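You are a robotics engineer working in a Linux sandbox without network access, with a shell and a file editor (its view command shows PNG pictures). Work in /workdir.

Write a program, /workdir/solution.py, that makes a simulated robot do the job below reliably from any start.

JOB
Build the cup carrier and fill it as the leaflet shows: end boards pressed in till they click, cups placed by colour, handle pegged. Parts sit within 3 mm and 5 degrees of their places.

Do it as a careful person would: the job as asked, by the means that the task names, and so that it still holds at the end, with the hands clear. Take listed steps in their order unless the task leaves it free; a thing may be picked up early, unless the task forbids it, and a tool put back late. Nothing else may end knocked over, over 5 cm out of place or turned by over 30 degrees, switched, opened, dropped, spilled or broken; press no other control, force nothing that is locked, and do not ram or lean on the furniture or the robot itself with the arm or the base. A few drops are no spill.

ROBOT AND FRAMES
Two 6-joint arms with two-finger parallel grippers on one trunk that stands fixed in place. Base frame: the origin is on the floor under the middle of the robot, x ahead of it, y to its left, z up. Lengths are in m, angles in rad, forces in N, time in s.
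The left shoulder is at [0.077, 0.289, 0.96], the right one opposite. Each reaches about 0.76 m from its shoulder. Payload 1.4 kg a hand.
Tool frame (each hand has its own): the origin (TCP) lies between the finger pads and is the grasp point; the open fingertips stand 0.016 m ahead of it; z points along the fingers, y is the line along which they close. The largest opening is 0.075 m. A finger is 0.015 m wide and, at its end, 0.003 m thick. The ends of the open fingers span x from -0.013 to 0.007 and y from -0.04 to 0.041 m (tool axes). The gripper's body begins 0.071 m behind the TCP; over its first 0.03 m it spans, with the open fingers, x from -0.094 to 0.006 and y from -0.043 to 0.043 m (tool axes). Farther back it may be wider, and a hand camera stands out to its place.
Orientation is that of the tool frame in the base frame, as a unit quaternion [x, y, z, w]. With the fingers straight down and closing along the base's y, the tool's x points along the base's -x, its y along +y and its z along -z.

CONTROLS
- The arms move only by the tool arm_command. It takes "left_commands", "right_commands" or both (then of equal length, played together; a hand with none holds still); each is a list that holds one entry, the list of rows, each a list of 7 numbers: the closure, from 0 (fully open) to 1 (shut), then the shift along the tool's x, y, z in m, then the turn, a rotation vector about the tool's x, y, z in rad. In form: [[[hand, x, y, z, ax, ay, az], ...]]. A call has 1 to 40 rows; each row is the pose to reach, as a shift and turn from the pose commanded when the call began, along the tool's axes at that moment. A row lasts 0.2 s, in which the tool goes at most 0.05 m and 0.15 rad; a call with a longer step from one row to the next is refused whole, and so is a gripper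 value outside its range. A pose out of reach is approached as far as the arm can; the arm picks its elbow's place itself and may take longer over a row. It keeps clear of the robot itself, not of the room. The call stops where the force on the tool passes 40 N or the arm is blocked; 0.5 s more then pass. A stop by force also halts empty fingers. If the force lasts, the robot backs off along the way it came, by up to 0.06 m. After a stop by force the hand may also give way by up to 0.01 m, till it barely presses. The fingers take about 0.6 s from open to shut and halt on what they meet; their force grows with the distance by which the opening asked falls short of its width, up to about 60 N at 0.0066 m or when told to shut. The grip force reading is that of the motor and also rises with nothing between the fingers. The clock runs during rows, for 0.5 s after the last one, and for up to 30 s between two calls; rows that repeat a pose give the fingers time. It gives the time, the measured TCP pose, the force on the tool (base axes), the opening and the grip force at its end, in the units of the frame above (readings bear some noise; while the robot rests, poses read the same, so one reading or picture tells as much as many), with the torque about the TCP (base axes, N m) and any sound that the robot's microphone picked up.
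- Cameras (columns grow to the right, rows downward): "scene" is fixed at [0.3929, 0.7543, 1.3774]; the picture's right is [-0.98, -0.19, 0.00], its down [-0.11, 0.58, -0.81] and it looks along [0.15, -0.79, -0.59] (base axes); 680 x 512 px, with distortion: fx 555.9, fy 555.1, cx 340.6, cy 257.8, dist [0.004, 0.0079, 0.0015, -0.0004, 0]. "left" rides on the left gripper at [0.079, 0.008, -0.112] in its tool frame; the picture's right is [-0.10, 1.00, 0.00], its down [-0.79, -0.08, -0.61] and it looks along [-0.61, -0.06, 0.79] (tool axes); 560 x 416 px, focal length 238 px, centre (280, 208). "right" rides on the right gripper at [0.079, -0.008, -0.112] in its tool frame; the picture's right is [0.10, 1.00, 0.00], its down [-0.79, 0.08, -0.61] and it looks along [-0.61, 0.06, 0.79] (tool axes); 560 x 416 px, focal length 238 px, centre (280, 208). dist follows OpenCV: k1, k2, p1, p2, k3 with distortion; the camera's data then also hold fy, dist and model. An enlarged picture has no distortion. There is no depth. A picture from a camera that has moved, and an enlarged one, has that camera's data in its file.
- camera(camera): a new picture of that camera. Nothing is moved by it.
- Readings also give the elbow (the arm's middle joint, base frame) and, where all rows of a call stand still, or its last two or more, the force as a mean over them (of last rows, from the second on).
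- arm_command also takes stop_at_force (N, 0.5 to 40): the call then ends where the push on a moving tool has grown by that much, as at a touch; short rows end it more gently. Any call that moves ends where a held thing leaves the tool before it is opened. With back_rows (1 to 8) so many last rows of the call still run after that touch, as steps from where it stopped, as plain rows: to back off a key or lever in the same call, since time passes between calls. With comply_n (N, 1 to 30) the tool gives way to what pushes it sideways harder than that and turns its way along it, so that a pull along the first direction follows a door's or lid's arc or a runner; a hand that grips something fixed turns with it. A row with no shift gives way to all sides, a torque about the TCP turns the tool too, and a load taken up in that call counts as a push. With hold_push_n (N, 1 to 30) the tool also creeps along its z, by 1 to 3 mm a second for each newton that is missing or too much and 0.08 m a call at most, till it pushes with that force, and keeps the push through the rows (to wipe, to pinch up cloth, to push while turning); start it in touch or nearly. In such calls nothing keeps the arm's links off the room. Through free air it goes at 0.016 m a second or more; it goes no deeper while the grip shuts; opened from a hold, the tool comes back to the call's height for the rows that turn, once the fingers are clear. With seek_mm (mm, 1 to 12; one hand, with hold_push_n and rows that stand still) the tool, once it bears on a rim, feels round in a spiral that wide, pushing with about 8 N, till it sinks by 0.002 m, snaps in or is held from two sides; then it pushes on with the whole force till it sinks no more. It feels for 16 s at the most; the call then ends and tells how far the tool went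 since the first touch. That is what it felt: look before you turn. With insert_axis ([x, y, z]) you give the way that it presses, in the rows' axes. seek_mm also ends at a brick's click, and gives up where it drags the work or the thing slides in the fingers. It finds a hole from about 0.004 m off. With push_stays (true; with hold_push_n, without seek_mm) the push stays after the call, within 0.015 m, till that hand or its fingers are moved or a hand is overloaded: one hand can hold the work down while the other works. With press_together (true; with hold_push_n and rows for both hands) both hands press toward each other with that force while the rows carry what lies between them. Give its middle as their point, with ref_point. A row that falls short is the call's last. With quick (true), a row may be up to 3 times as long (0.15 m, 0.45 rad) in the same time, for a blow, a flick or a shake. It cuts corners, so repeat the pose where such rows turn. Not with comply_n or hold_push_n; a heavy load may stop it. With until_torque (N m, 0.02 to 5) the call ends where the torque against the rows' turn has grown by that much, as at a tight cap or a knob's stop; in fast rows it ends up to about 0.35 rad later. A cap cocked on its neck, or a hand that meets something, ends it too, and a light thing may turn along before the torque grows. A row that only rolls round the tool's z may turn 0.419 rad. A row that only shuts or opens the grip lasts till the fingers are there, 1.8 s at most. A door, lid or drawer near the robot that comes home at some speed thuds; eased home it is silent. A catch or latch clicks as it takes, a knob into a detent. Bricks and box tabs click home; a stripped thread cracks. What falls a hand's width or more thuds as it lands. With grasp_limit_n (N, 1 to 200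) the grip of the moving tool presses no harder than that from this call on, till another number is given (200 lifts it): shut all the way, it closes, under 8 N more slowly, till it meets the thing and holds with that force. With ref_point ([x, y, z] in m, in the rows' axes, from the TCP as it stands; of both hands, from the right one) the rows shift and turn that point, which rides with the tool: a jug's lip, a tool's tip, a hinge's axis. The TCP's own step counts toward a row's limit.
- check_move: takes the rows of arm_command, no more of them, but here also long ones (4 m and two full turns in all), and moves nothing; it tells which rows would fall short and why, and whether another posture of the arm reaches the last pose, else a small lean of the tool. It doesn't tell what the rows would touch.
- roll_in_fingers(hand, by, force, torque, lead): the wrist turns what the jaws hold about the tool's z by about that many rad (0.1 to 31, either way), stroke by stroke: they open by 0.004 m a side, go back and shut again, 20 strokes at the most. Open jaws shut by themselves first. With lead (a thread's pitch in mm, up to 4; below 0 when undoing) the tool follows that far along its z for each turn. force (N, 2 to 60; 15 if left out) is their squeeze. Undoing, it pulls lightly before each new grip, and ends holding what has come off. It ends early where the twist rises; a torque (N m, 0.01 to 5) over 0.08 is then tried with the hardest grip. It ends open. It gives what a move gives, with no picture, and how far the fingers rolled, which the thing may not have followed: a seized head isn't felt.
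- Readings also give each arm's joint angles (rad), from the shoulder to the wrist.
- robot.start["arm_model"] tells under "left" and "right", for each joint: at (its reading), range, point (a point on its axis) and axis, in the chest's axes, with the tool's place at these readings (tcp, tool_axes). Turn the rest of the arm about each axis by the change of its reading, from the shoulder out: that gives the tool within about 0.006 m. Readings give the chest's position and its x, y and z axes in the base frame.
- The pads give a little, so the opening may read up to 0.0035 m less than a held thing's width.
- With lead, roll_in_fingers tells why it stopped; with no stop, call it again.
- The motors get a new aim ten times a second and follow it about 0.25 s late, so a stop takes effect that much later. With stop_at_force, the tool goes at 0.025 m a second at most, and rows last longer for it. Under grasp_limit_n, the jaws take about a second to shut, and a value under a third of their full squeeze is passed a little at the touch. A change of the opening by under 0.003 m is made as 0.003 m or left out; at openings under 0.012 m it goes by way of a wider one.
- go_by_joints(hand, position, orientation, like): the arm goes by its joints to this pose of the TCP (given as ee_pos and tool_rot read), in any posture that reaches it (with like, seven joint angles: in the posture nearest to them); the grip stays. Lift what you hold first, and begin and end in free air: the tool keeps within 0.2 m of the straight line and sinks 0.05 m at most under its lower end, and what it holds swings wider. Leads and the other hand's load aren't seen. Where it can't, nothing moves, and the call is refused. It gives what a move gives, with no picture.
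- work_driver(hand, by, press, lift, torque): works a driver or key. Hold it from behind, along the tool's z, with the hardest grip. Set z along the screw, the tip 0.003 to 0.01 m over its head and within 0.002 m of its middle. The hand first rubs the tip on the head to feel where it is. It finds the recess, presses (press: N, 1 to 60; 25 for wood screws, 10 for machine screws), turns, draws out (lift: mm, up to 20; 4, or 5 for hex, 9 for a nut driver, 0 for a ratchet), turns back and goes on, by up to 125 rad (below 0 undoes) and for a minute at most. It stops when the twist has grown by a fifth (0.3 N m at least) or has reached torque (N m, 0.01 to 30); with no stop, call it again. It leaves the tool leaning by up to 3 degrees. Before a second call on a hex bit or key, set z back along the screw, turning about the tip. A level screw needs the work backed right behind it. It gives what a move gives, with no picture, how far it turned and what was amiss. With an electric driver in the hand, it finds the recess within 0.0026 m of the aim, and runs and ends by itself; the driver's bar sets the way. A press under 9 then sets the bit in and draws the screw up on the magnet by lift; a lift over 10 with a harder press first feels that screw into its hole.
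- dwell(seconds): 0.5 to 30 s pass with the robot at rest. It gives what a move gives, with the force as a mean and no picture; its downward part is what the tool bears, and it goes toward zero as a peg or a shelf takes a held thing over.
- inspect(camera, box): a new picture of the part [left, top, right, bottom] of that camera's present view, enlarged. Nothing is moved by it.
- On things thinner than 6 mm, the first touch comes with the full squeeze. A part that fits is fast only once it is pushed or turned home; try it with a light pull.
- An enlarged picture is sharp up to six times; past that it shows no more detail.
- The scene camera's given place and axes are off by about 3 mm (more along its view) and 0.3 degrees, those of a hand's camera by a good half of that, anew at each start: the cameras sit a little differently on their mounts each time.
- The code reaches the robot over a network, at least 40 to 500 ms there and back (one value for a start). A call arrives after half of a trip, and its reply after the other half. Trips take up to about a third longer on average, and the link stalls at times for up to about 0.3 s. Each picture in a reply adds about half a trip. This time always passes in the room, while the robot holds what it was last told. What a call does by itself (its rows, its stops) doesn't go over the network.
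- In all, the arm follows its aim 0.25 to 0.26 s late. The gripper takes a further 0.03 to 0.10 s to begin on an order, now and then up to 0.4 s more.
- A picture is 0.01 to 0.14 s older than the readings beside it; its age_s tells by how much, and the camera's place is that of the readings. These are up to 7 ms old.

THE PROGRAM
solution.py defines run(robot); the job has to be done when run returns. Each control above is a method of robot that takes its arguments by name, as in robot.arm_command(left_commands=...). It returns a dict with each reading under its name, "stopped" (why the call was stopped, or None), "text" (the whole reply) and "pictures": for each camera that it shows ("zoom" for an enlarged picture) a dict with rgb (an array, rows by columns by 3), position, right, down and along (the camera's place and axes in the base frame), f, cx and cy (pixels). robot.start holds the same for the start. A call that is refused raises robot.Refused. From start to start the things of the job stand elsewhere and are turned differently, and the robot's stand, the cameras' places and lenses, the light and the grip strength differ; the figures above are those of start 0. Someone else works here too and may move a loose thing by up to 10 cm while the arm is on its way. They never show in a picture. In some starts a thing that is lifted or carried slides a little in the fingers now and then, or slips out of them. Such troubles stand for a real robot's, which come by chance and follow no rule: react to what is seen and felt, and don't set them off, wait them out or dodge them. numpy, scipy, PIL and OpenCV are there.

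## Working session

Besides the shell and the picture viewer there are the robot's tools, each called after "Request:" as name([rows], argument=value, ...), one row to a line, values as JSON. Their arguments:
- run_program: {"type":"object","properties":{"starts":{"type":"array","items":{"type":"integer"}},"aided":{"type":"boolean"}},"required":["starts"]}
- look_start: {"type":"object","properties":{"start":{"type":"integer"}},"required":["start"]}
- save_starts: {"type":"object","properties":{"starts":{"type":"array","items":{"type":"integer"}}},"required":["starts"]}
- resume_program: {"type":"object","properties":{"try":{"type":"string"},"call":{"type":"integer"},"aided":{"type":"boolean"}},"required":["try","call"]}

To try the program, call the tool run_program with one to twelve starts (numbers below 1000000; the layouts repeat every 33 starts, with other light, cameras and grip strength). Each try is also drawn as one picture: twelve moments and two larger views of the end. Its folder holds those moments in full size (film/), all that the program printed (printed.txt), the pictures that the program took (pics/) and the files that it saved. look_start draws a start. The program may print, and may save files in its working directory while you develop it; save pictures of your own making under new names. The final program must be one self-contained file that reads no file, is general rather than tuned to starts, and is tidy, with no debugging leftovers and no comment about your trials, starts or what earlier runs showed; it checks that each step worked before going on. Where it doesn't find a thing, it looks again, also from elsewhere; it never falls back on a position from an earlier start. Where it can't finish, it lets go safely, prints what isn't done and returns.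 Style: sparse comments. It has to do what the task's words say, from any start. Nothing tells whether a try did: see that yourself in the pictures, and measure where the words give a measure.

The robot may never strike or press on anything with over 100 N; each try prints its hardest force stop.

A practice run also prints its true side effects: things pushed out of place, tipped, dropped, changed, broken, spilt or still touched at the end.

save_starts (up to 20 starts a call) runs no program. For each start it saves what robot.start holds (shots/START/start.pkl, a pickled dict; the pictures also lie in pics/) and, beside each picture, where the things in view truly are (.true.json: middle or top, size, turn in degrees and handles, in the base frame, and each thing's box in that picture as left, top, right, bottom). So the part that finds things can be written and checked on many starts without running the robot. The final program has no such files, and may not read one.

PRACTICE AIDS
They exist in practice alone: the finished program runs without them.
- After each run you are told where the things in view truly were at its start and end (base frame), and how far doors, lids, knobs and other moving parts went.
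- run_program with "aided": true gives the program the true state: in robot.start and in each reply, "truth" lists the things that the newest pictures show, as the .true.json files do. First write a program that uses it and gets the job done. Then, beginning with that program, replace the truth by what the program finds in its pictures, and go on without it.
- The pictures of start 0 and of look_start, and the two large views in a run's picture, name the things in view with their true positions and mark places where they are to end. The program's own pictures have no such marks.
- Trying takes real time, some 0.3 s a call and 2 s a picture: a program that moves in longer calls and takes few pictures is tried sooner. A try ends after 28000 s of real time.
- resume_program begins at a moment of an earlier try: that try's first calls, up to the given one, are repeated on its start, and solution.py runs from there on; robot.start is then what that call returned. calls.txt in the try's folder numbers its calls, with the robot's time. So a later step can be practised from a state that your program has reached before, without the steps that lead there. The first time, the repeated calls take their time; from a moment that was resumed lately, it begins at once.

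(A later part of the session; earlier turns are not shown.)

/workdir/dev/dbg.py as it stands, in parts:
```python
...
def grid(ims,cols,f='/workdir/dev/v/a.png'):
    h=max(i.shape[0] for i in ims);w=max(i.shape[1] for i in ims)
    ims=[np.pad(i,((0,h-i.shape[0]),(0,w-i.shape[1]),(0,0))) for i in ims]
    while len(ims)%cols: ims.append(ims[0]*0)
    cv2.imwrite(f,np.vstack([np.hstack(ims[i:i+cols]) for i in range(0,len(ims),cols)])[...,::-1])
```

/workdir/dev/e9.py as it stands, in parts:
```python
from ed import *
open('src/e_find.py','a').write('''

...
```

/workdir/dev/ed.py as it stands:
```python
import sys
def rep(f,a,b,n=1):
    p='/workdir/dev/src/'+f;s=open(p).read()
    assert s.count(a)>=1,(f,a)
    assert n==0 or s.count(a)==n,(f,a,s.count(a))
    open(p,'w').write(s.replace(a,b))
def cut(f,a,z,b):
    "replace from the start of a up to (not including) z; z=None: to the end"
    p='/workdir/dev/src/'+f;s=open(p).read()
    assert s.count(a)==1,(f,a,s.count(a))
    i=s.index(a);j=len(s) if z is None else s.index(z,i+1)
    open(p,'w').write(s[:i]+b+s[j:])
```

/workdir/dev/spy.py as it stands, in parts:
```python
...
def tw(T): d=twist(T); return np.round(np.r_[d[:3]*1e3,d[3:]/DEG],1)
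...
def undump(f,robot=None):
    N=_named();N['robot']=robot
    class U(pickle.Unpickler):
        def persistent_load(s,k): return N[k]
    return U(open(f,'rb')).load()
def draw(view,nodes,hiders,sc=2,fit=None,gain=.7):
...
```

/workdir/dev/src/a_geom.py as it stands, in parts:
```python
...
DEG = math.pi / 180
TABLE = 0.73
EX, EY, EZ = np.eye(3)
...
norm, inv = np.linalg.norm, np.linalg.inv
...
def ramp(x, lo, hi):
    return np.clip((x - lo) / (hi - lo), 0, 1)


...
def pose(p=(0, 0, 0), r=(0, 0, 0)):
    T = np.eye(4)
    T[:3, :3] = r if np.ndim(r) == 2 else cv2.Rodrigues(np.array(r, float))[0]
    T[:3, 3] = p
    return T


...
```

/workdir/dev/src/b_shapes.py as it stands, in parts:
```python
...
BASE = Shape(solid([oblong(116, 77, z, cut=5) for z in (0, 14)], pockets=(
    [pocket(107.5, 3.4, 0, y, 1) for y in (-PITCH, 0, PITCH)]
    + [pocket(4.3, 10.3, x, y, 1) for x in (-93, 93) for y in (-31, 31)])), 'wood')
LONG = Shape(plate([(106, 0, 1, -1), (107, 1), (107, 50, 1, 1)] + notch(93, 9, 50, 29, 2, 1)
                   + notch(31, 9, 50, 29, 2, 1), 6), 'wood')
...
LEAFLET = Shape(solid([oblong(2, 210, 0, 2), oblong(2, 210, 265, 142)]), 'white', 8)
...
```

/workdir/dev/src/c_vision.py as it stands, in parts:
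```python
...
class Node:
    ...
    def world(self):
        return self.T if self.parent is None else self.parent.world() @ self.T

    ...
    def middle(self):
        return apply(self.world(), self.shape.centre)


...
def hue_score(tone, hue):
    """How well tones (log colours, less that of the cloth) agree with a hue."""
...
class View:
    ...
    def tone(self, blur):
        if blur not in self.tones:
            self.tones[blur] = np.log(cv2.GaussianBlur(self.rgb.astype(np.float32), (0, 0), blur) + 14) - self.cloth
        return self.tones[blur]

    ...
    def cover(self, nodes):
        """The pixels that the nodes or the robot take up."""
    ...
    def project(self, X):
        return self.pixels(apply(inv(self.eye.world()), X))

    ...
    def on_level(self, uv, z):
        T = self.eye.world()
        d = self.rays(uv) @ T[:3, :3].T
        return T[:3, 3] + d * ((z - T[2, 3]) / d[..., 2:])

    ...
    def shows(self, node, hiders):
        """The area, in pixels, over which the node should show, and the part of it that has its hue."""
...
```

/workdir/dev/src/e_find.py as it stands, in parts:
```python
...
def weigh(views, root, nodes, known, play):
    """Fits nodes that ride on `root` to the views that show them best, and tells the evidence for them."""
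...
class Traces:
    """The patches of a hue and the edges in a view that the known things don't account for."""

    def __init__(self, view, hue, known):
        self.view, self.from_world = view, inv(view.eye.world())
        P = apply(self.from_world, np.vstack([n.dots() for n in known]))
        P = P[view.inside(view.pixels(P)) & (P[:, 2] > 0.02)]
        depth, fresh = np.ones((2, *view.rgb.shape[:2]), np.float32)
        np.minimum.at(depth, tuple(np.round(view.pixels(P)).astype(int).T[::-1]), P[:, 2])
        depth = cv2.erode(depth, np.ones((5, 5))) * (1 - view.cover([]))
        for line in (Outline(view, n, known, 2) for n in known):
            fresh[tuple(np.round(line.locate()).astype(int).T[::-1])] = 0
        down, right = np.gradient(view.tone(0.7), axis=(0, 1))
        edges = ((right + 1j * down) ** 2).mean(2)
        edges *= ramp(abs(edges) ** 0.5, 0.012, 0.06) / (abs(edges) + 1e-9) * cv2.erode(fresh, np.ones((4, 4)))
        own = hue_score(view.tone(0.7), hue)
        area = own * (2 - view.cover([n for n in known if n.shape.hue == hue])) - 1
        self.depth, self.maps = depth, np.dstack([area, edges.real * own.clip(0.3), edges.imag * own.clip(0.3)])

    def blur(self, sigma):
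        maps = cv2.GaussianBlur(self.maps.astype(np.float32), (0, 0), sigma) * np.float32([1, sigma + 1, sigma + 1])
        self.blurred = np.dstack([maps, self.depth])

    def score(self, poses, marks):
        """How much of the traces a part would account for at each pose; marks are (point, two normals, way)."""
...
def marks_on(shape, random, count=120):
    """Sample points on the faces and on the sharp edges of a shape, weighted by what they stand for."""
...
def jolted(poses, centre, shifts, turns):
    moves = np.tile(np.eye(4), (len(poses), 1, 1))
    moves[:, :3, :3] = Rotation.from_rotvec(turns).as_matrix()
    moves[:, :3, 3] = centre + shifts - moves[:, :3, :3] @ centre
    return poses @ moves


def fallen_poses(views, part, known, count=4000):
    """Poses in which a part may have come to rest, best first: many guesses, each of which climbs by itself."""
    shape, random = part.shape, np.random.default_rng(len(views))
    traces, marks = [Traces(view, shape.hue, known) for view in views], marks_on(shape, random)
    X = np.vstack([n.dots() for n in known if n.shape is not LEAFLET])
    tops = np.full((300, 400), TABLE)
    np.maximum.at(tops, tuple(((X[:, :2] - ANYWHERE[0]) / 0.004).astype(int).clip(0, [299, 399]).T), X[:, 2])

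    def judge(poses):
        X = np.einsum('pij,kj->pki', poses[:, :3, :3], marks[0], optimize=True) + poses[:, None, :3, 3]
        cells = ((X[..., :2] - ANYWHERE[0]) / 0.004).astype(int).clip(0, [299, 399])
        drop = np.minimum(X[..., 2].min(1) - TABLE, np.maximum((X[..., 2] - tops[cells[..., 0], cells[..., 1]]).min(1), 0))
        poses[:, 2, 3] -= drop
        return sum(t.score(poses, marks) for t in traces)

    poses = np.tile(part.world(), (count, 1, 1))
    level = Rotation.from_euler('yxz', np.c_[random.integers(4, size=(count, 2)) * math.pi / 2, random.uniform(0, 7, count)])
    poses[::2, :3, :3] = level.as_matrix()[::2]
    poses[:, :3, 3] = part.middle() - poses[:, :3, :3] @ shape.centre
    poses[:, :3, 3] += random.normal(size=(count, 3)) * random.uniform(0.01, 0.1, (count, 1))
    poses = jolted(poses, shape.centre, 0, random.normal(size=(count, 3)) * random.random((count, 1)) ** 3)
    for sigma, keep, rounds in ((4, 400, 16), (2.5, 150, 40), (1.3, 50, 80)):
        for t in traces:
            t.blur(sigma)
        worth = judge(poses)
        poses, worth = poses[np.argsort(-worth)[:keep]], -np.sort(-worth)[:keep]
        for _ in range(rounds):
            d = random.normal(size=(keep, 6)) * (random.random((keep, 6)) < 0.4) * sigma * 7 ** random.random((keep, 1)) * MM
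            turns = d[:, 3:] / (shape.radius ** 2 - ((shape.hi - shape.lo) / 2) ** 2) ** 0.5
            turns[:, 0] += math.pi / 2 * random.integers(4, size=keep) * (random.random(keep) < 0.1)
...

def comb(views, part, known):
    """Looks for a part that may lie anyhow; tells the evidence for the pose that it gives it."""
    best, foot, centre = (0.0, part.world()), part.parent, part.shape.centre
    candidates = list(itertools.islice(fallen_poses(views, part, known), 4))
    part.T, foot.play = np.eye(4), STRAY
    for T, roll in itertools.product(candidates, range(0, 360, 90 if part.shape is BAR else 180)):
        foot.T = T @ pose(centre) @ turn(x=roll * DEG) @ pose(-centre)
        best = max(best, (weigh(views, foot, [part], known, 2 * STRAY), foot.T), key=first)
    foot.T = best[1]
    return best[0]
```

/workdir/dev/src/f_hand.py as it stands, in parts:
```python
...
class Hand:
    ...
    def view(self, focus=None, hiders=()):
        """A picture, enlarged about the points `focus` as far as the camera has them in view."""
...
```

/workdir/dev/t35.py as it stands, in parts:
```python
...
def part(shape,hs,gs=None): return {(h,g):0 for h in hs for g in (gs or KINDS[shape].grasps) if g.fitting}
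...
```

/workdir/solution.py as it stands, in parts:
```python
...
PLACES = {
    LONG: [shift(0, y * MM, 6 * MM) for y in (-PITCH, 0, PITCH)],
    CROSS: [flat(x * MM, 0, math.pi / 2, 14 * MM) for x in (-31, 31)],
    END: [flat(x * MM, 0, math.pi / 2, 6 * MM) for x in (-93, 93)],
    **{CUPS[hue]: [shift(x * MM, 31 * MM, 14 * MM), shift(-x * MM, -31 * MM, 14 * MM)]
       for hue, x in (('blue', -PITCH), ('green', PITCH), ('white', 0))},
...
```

```bash
cd /workdir/dev; cat > t70.py <<'EOF'
from dbg import *
import dbg
cases=[('023_start1','0216','0207'),('023_start1','0222','0207'),('023_start4','0110','0101'),('023_start4','0115','0101'),('023_start10','0210','0201'),('023_start10','0215','0201')]
ims=[]
for r,f,ck in cases:
    views,fam,known=undump(f'../runs/{r}/find{f}.pkl');part=fam[0]
    job,_=undump(f'../runs/{r}/ck{ck}.pkl');L=[h.load for h in job.hands if h.load][0]
    part.parent.T=L.world();part.T=np.eye(4);print(r,len(views),'from',tw(part.world()))
    t=time.time();w=comb(views,part,known);print('   ',round(w,2),tw(part.world()),round(time.time()-t,1),flush=True)
    vs=sorted(views,key=lambda v:-v.shows(part,known+[part])[0])[:3]
    for v in vs:
        im=draw(v,[part],known+[part],3);c=np.clip(v.project(part.middle())*3,[260,170],v.size*3-[260,170]).astype(int)
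        ims.append(im[c[1]-170:c[1]+170,c[0]-260:c[0]+260])
grid(ims,3)
EOF
OMP_NUM_THREADS=1 python t70.py
```

```text
023_start1 3 from [564.3 171.2 795.7  -7.2  19.8   4.9]
  . fallen [75.  74.4 72.9 72.2 71.3 70.5 69.  67.7 64.3 60.3]
    0.82 [561.8 210.7 763.7  90.   -0.3  -0.9] 3.0
023_start1 6 from [564.3 171.2 795.7  -7.2  19.8   4.9]
  . fallen [136.4 132.5 128.9 115.2 114.  113.7 113.2 112.5 112.3 110.4]
    0.82 [ 561.1  210.   764.3   -0.2 -124.6  128.5] 5.3
023_start4 3 from [426.3  -5.2 756.9  -0.   -0.5 -86.7]
  . fallen [69.2 57.1 53.3 50.  46.  44.2 43.3 42.4 41.7 40.8]
    0.41 [269.6 -34.1 757.8 -78.   89.8 -54.9] 3.1
023_start4 5 from [426.3  -5.2 756.9  -0.   -0.5 -86.7]
  . fallen [98.7 90.9 82.  63.7 62.2 60.7 60.1 58.8 58.2 57.4]
    0.6 [ 306.3   -4.5  803.4 -115.7  114.4   11.2] 4.8
023_start10 3 from [513.3 342.6 811.6   0.9  -0.1 -18.9]
  . fallen [38.  33.3 32.4 32.1 31.3 29.9 29.4 28.2 27.9 27.4]
    0.84 [480.4 351.6 754.   12.   79.7 140.4] 3.1
023_start10 5 from [513.3 342.6 811.6   0.9  -0.1 -18.9]
  . fallen [42.3 41.1 40.8 40.3 39.4 39.  38.4 37.9 36.5 35.5]
    0.85 [480.1 351.  756.4 -59.    9.8 -17.6] 4.7
```

View /workdir/dev/v/a.png

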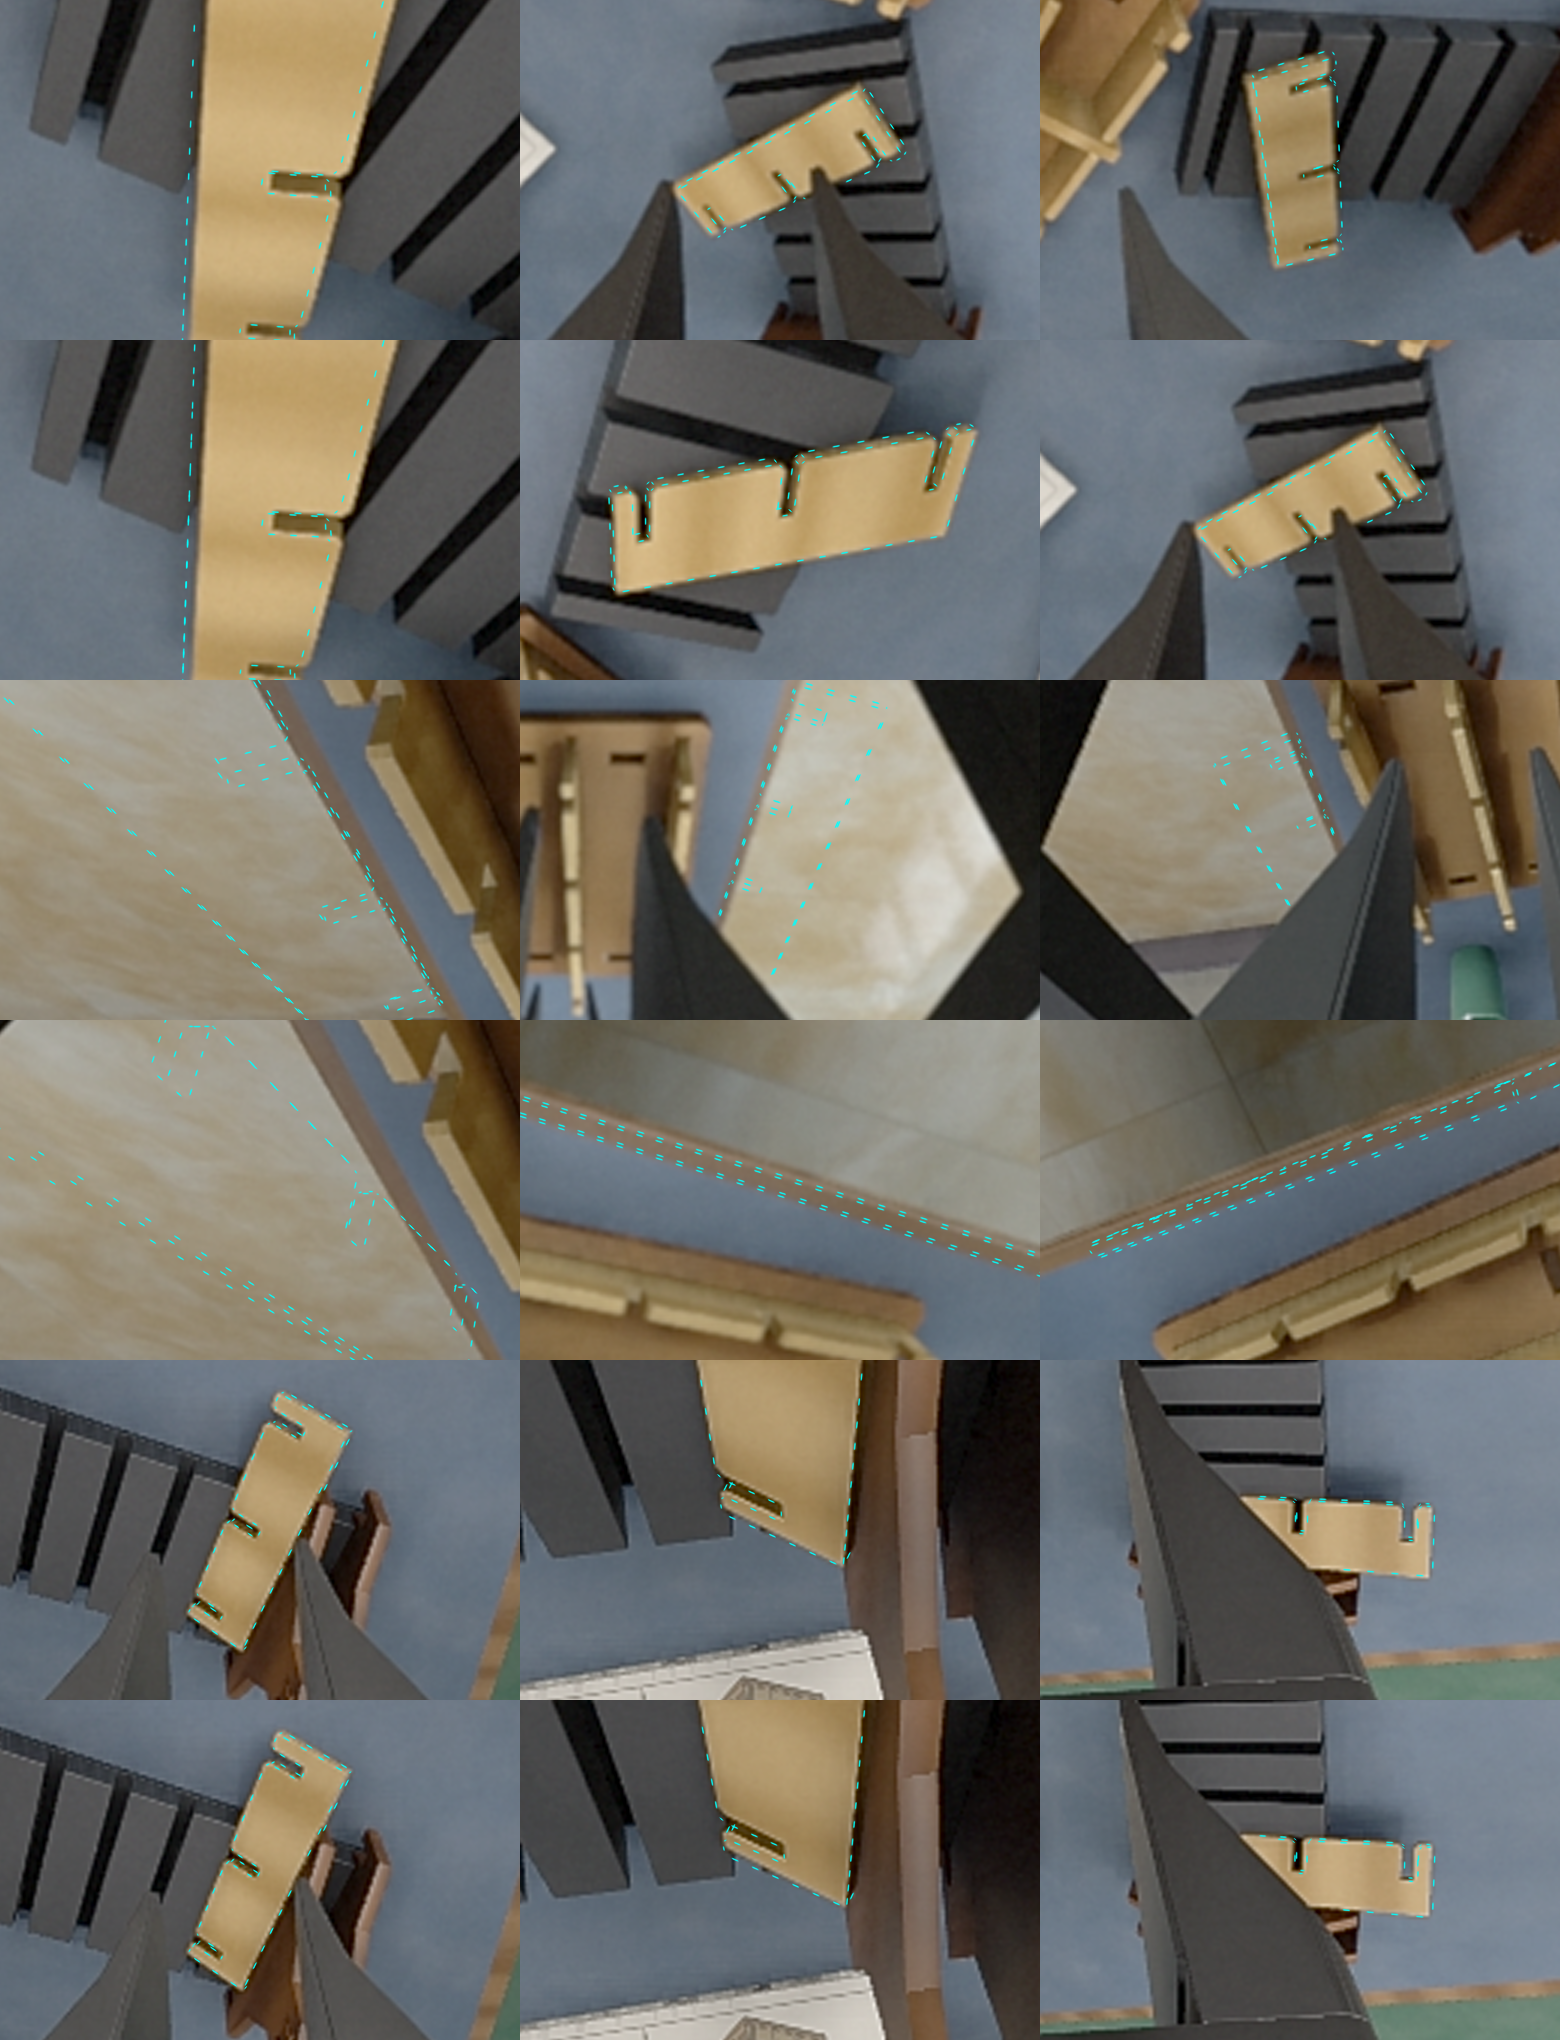

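```bash
cd /workdir/dev; cat > e10.py <<'EOF'
from ed import *
f='e_find.py'
rep(f,"def __init__(self, view, hue, known):\n        self.view, self.from_world","def __init__(self, view, hue, known, bounds):\n        self.view, self.from_world")
rep(f,"        self.depth, self.maps = depth, np.dstack([area, edges.real * own.clip(0.3), edges.imag * own.clip(0.3)])\n",
"""        spots = view.on_level(np.indices(view.size).T, TABLE)[..., :2]
        beyond = ((spots < bounds[0] + 0.006) | (spots > bounds[1] - 0.006)).any(-1)
        edges *= own.clip(0.3) * ~beyond
        self.depth, self.maps = depth, np.dstack([np.minimum(area, ~beyond), edges.real, edges.imag])
""")
rep(f,"def fallen_poses(views, part, known, count=4000):","def fallen_poses(views, part, known, bounds, count=4000):")
rep(f,"Traces(view, shape.hue, known) for","Traces(view, shape.hue, known, bounds) for")
rep(f,"def comb(views, part, known):","def comb(views, part, known, bounds):")
rep(f,"fallen_poses(views, part, known), 4","fallen_poses(views, part, known, bounds), 4")
EOF
python e10.py; sed -i 's/comb(views,part,known)/comb(views,part,known,job.bounds)/; s/^for r,f,ck in cases:/for r,f,ck in cases[2:4]:/' t70.py; OMP_NUM_THREADS=1 python t70.py
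```

```text
023_start4 3 from [426.3  -5.2 756.9  -0.   -0.5 -86.7]
  . fallen [55.3 45.  43.6 43.1 42.5 42.2 41.7 41.3 40.7 39.7]
    0.58 [387.7  -4.4 772.3  75.   58.4  80.1] 3.0
023_start4 5 from [426.3  -5.2 756.9  -0.   -0.5 -86.7]
  . fallen [68.4 61.8 61.3 60.3 59.8 58.9 57.7 56.7 55.5 54.8]
    0.69 [430.5 -12.4 749.   78.6 -70.8 -66.7] 4.8
```

View /workdir/dev/v/a.png

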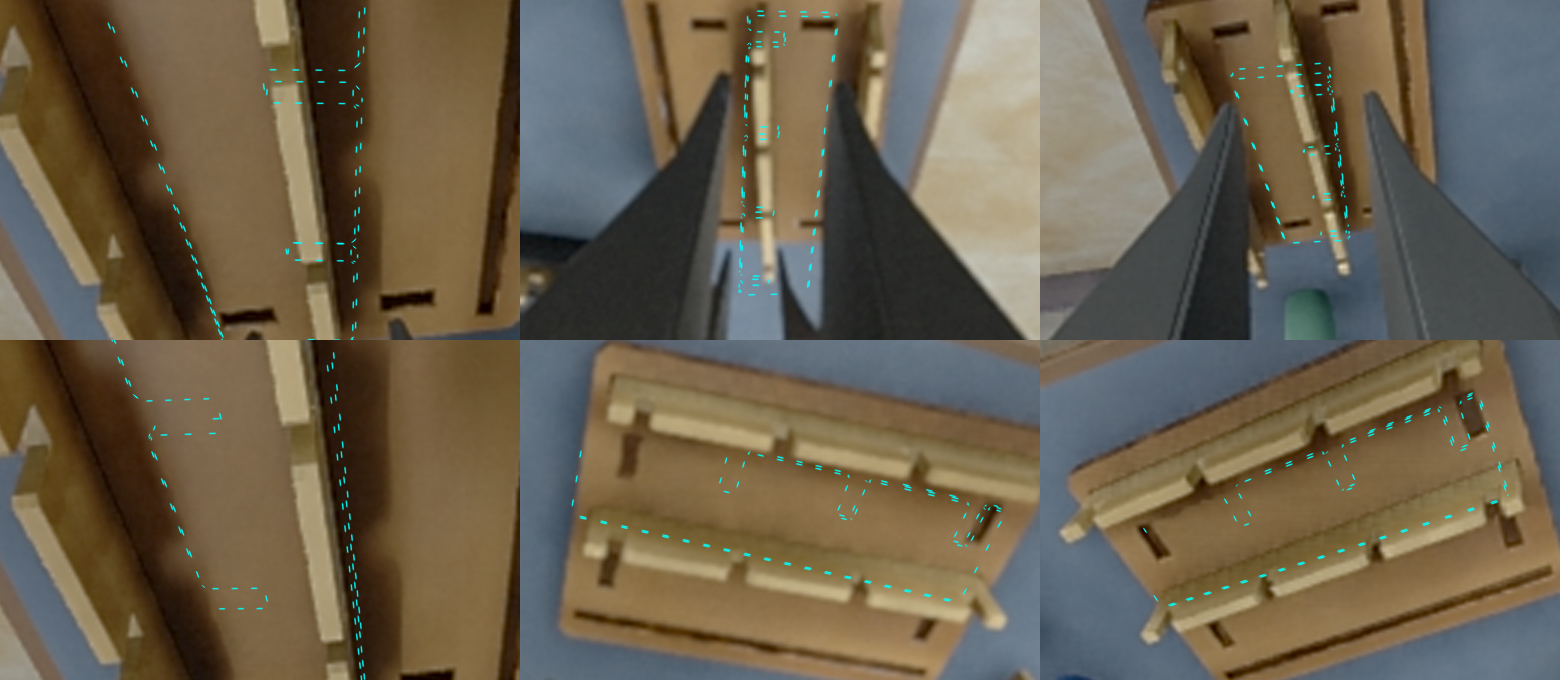

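```bash
cd /workdir/dev; cat > t71.py <<'EOF'
from dbg import *
views,fam,known=undump('../runs/023_start4/find0115.pkl');part=fam[0]
job,_=undump('../runs/023_start4/ck0101.pkl');base=[n for n in known if n.shape is BASE][0]
part.T=np.eye(4);part.parent.T=base.world()@PLACES[LONG][1]
print(weigh(views,part.parent,[part],known,2*STRAY),tw(inv(base.world())@part.world()))
A=part.world();B=pose([.4305,-.0124,.749],np.array([78.6,-70.8,-66.7])*DEG)
rng=np.random.default_rng(0);m=marks_on(LONG,rng)
tr=[Traces(v,'wood',known,job.bounds) for v in views]
for s in (4,2.5,1.3):
    for t in tr:t.blur(s)
    print(s,[(t.score(np.array([A,B]),m[:,:120])*1e3).round(1) for t in tr],[(t.score(np.array([A,B]),m[:,120:])*1e3).round(1) for t in tr])
ims=[]
for t in tr[1:]:
    ims.append(np.clip(np.dstack([np.hypot(t.maps[...,1],t.maps[...,2])*255,t.maps[...,0].clip(0)*200,(t.depth<1)*90]),0,255).astype(np.uint8))
    ims.append(draw(t.view,[part],known+[part],1))
grid(ims,4)
EOF
OMP_NUM_THREADS=1 python t71.py
```

```text
0.7739901768723433 [ 0.5  0.5  9.2  0.2  0.3 -0. ]
4 [array([-0.6, -0.2], dtype=float32), array([-0.6, -0.4], dtype=float32), array([-0.7, -0.1], dtype=float32), array([-0.3, -0.2], dtype=float32), array([-0.3, -0.1], dtype=float32)] [array([38.1, 19.2], dtype=float32), array([6.9, 5.9], dtype=float32), array([7.5, 6.2], dtype=float32), array([22.5,  6.7], dtype=float32), array([21.4,  9.5], dtype=float32)]
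2.5 [array([-0.1, -0.2], dtype=float32), array([-0.4, -0.2], dtype=float32), array([-0.3, -0.1], dtype=float32), array([-0. , -0.2], dtype=float32), array([ 0.1, -0. ], dtype=float32)] [array([31.8, 13.6], dtype=float32), array([3.5, 4.2], dtype=float32), array([4.5, 3.7], dtype=float32), array([19.1,  5.2], dtype=float32), array([18.6,  7.6], dtype=float32)]
1.3 [array([ 0.2, -0.3], dtype=float32), array([ 0. , -0.1], dtype=float32), array([ 0.1, -0.1], dtype=float32), array([ 0.2, -0.2], dtype=float32), array([ 0.6, -0. ], dtype=float32)] [array([24.6,  8.6], dtype=float32), array([1.4, 2.7], dtype=float32), array([3. , 1.7], dtype=float32), array([14.9,  3.9], dtype=float32), array([14.2,  5.6], dtype=float32)]
```

View /workdir/dev/v/a.png

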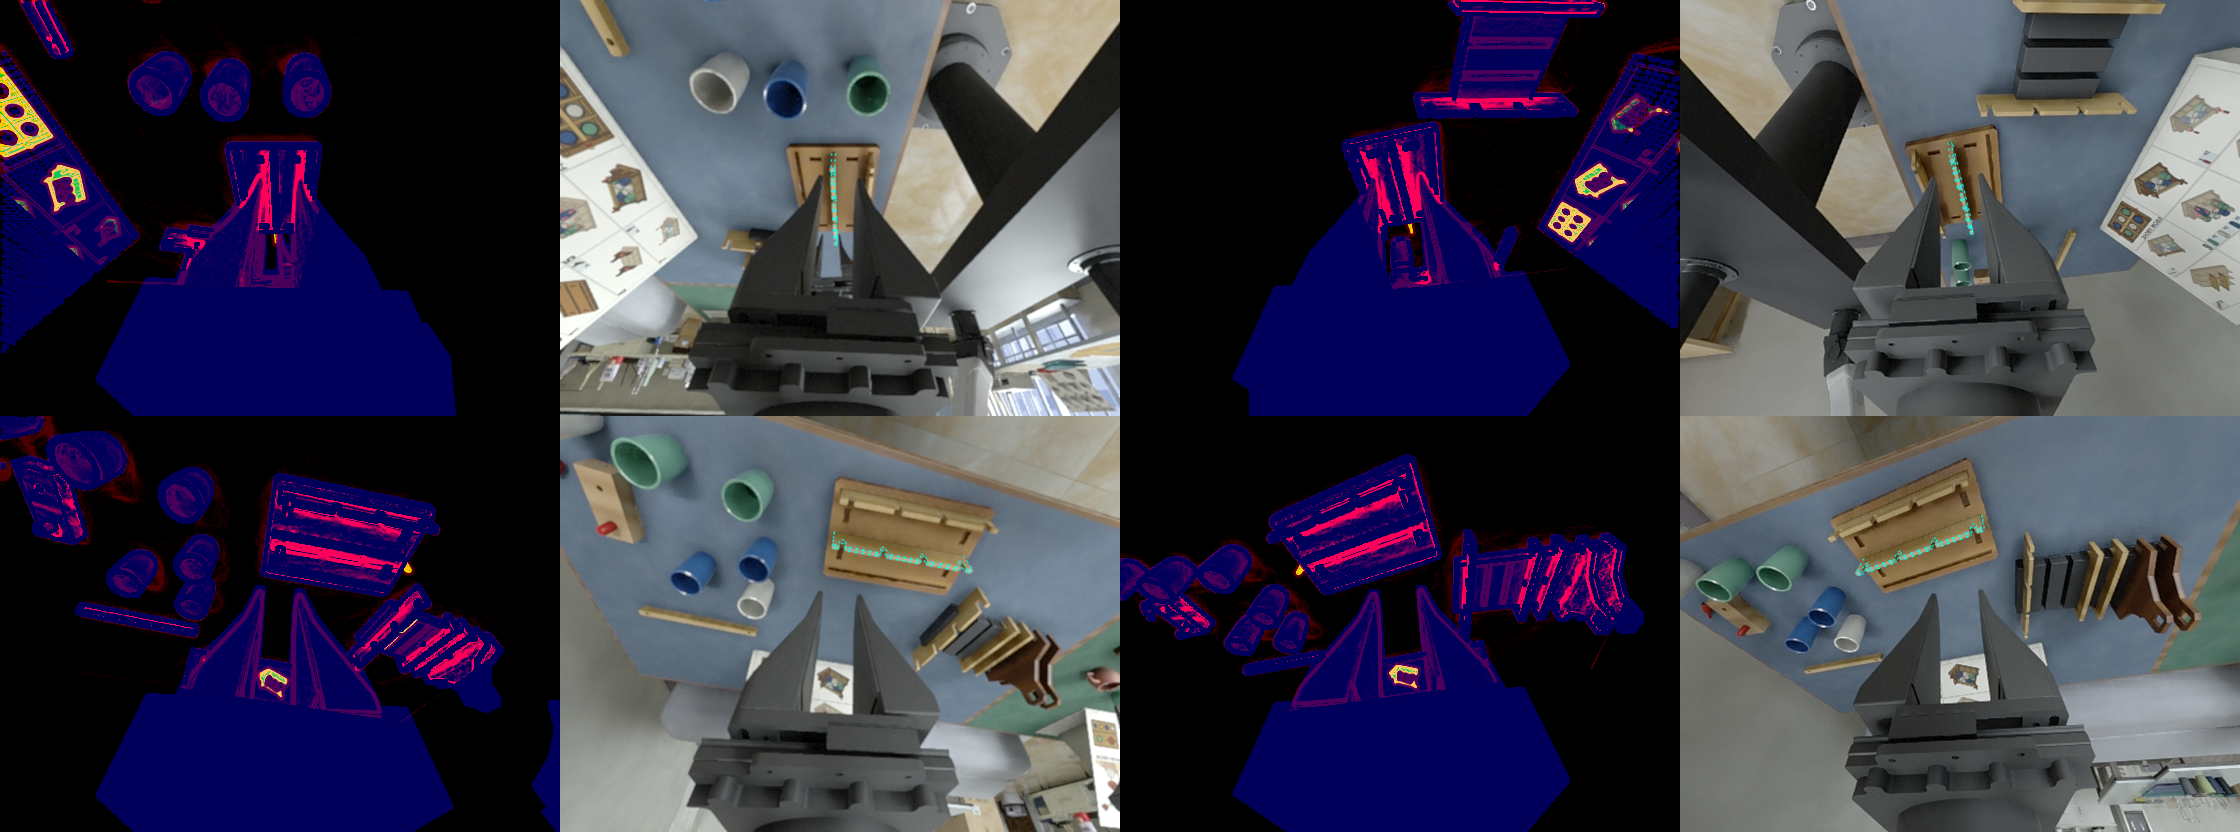

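```bash
cd /workdir/dev; cat > e11.py <<'EOF'
from ed import *
f='e_find.py'
cut(f,"        edges *= ramp(abs(edges) ** 0.5","    def blur(",'''        strength, own = abs(edges) ** 0.5, hue_score(view.tone(0.7), hue)
        spots = view.on_level(np.indices(view.size).T, TABLE)[..., :2]
        plain = ((spots > bounds[0] + 0.006) & (spots < bounds[1] - 0.006)).all(-1)
        plain = plain * (1 - view.cover([n for n in known if n.shape is LEAFLET]))
        edges *= (ramp(strength - ndimage.gaussian_filter(strength, 2.5), 0.002, 0.025) / (abs(edges) + 1e-9)
                  * cv2.erode(fresh, np.ones((4, 4))) * own.clip(0.3) * plain)
        area = own * (1 + plain * (1 - view.cover([n for n in known if n.shape.hue == hue]))) - 1
        self.depth, self.maps = depth, np.dstack([area, edges.real, edges.imag])

''')
rep(f,"""    poses[:, :3, 3] += random.normal(size=(count, 3)) * random.uniform(0.01, 0.1, (count, 1))
    poses = jolted(poses, shape.centre, 0, random.normal(size=(count, 3)) * random.random((count, 1)) ** 3)
""","""    wildness = random.random((count, 1)) ** 2
    poses[:, :3, 3] += random.normal(size=(count, 3)) * (0.1 * wildness + 0.01 * EZ)
    poses = jolted(poses, shape.centre, 0, random.normal(size=(count, 3)) * wildness * random.random((count, 1)))
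""")
rep(f,"count=4000","count=8000")
rep(f,"((4, 400, 16), (2.5, 150, 40), (1.3, 50, 80))","((4, 800, 16), (2.5, 250, 40), (1.3, 80, 80))")
EOF
python e11.py; sed -i 's/cases\[2:4\]/cases/' t70.py; OMP_NUM_THREADS=1 python t70.py
```

```text
023_start1 3 from [564.3 171.2 795.7  -7.2  19.8   4.9]
  . fallen [65.2 64.4 63.9 63.8 63.5 63.1 62.4 62.1 61.3 60.4]
    0.82 [562.1 210.8 763.6  90.6  -0.4  -0.8] 4.9
023_start1 6 from [564.3 171.2 795.7  -7.2  19.8   4.9]
  . fallen [120.4 119.  118.3 117.1 116.1 114.4 111.9 107.3 103.  102. ]
    0.83 [ 561.1  210.   764.3   -0.2 -124.4  128.7] 9.3
023_start4 3 from [426.3  -5.2 756.9  -0.   -0.5 -86.7]
  . fallen [32.2 30.7 30.2 30.  29.5 29.3 28.9 28.4 28.1 27.8]
    0.76 [ 423.3    7.   799.9 -128.9  122.5    5.4] 5.1
023_start4 5 from [426.3  -5.2 756.9  -0.   -0.5 -86.7]
  . fallen [42.4 42.1 41.5 40.9 40.3 40.3 39.8 39.4 39.2 38.5]
    0.78 [422.3  -2.8 739.2  -0.5  -0.1 -86.7] 8.2
023_start10 3 from [513.3 342.6 811.6   0.9  -0.1 -18.9]
  . fallen [32.3 29.1 28.6 28.3 27.8 26.8 26.3 25.9 25.7 25.6]
    0.84 [479.3 351.1 756.3  13.3  79.8 141.6] 5.1
023_start10 5 from [513.3 342.6 811.6   0.9  -0.1 -18.9]
  . fallen [37.1 36.7 36.1 36.  35.7 35.5 35.2 35.  34.9 34.6]
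    0.85 [480.1 351.6 755.8 -58.1   9.1 -18.4] 7.9
```

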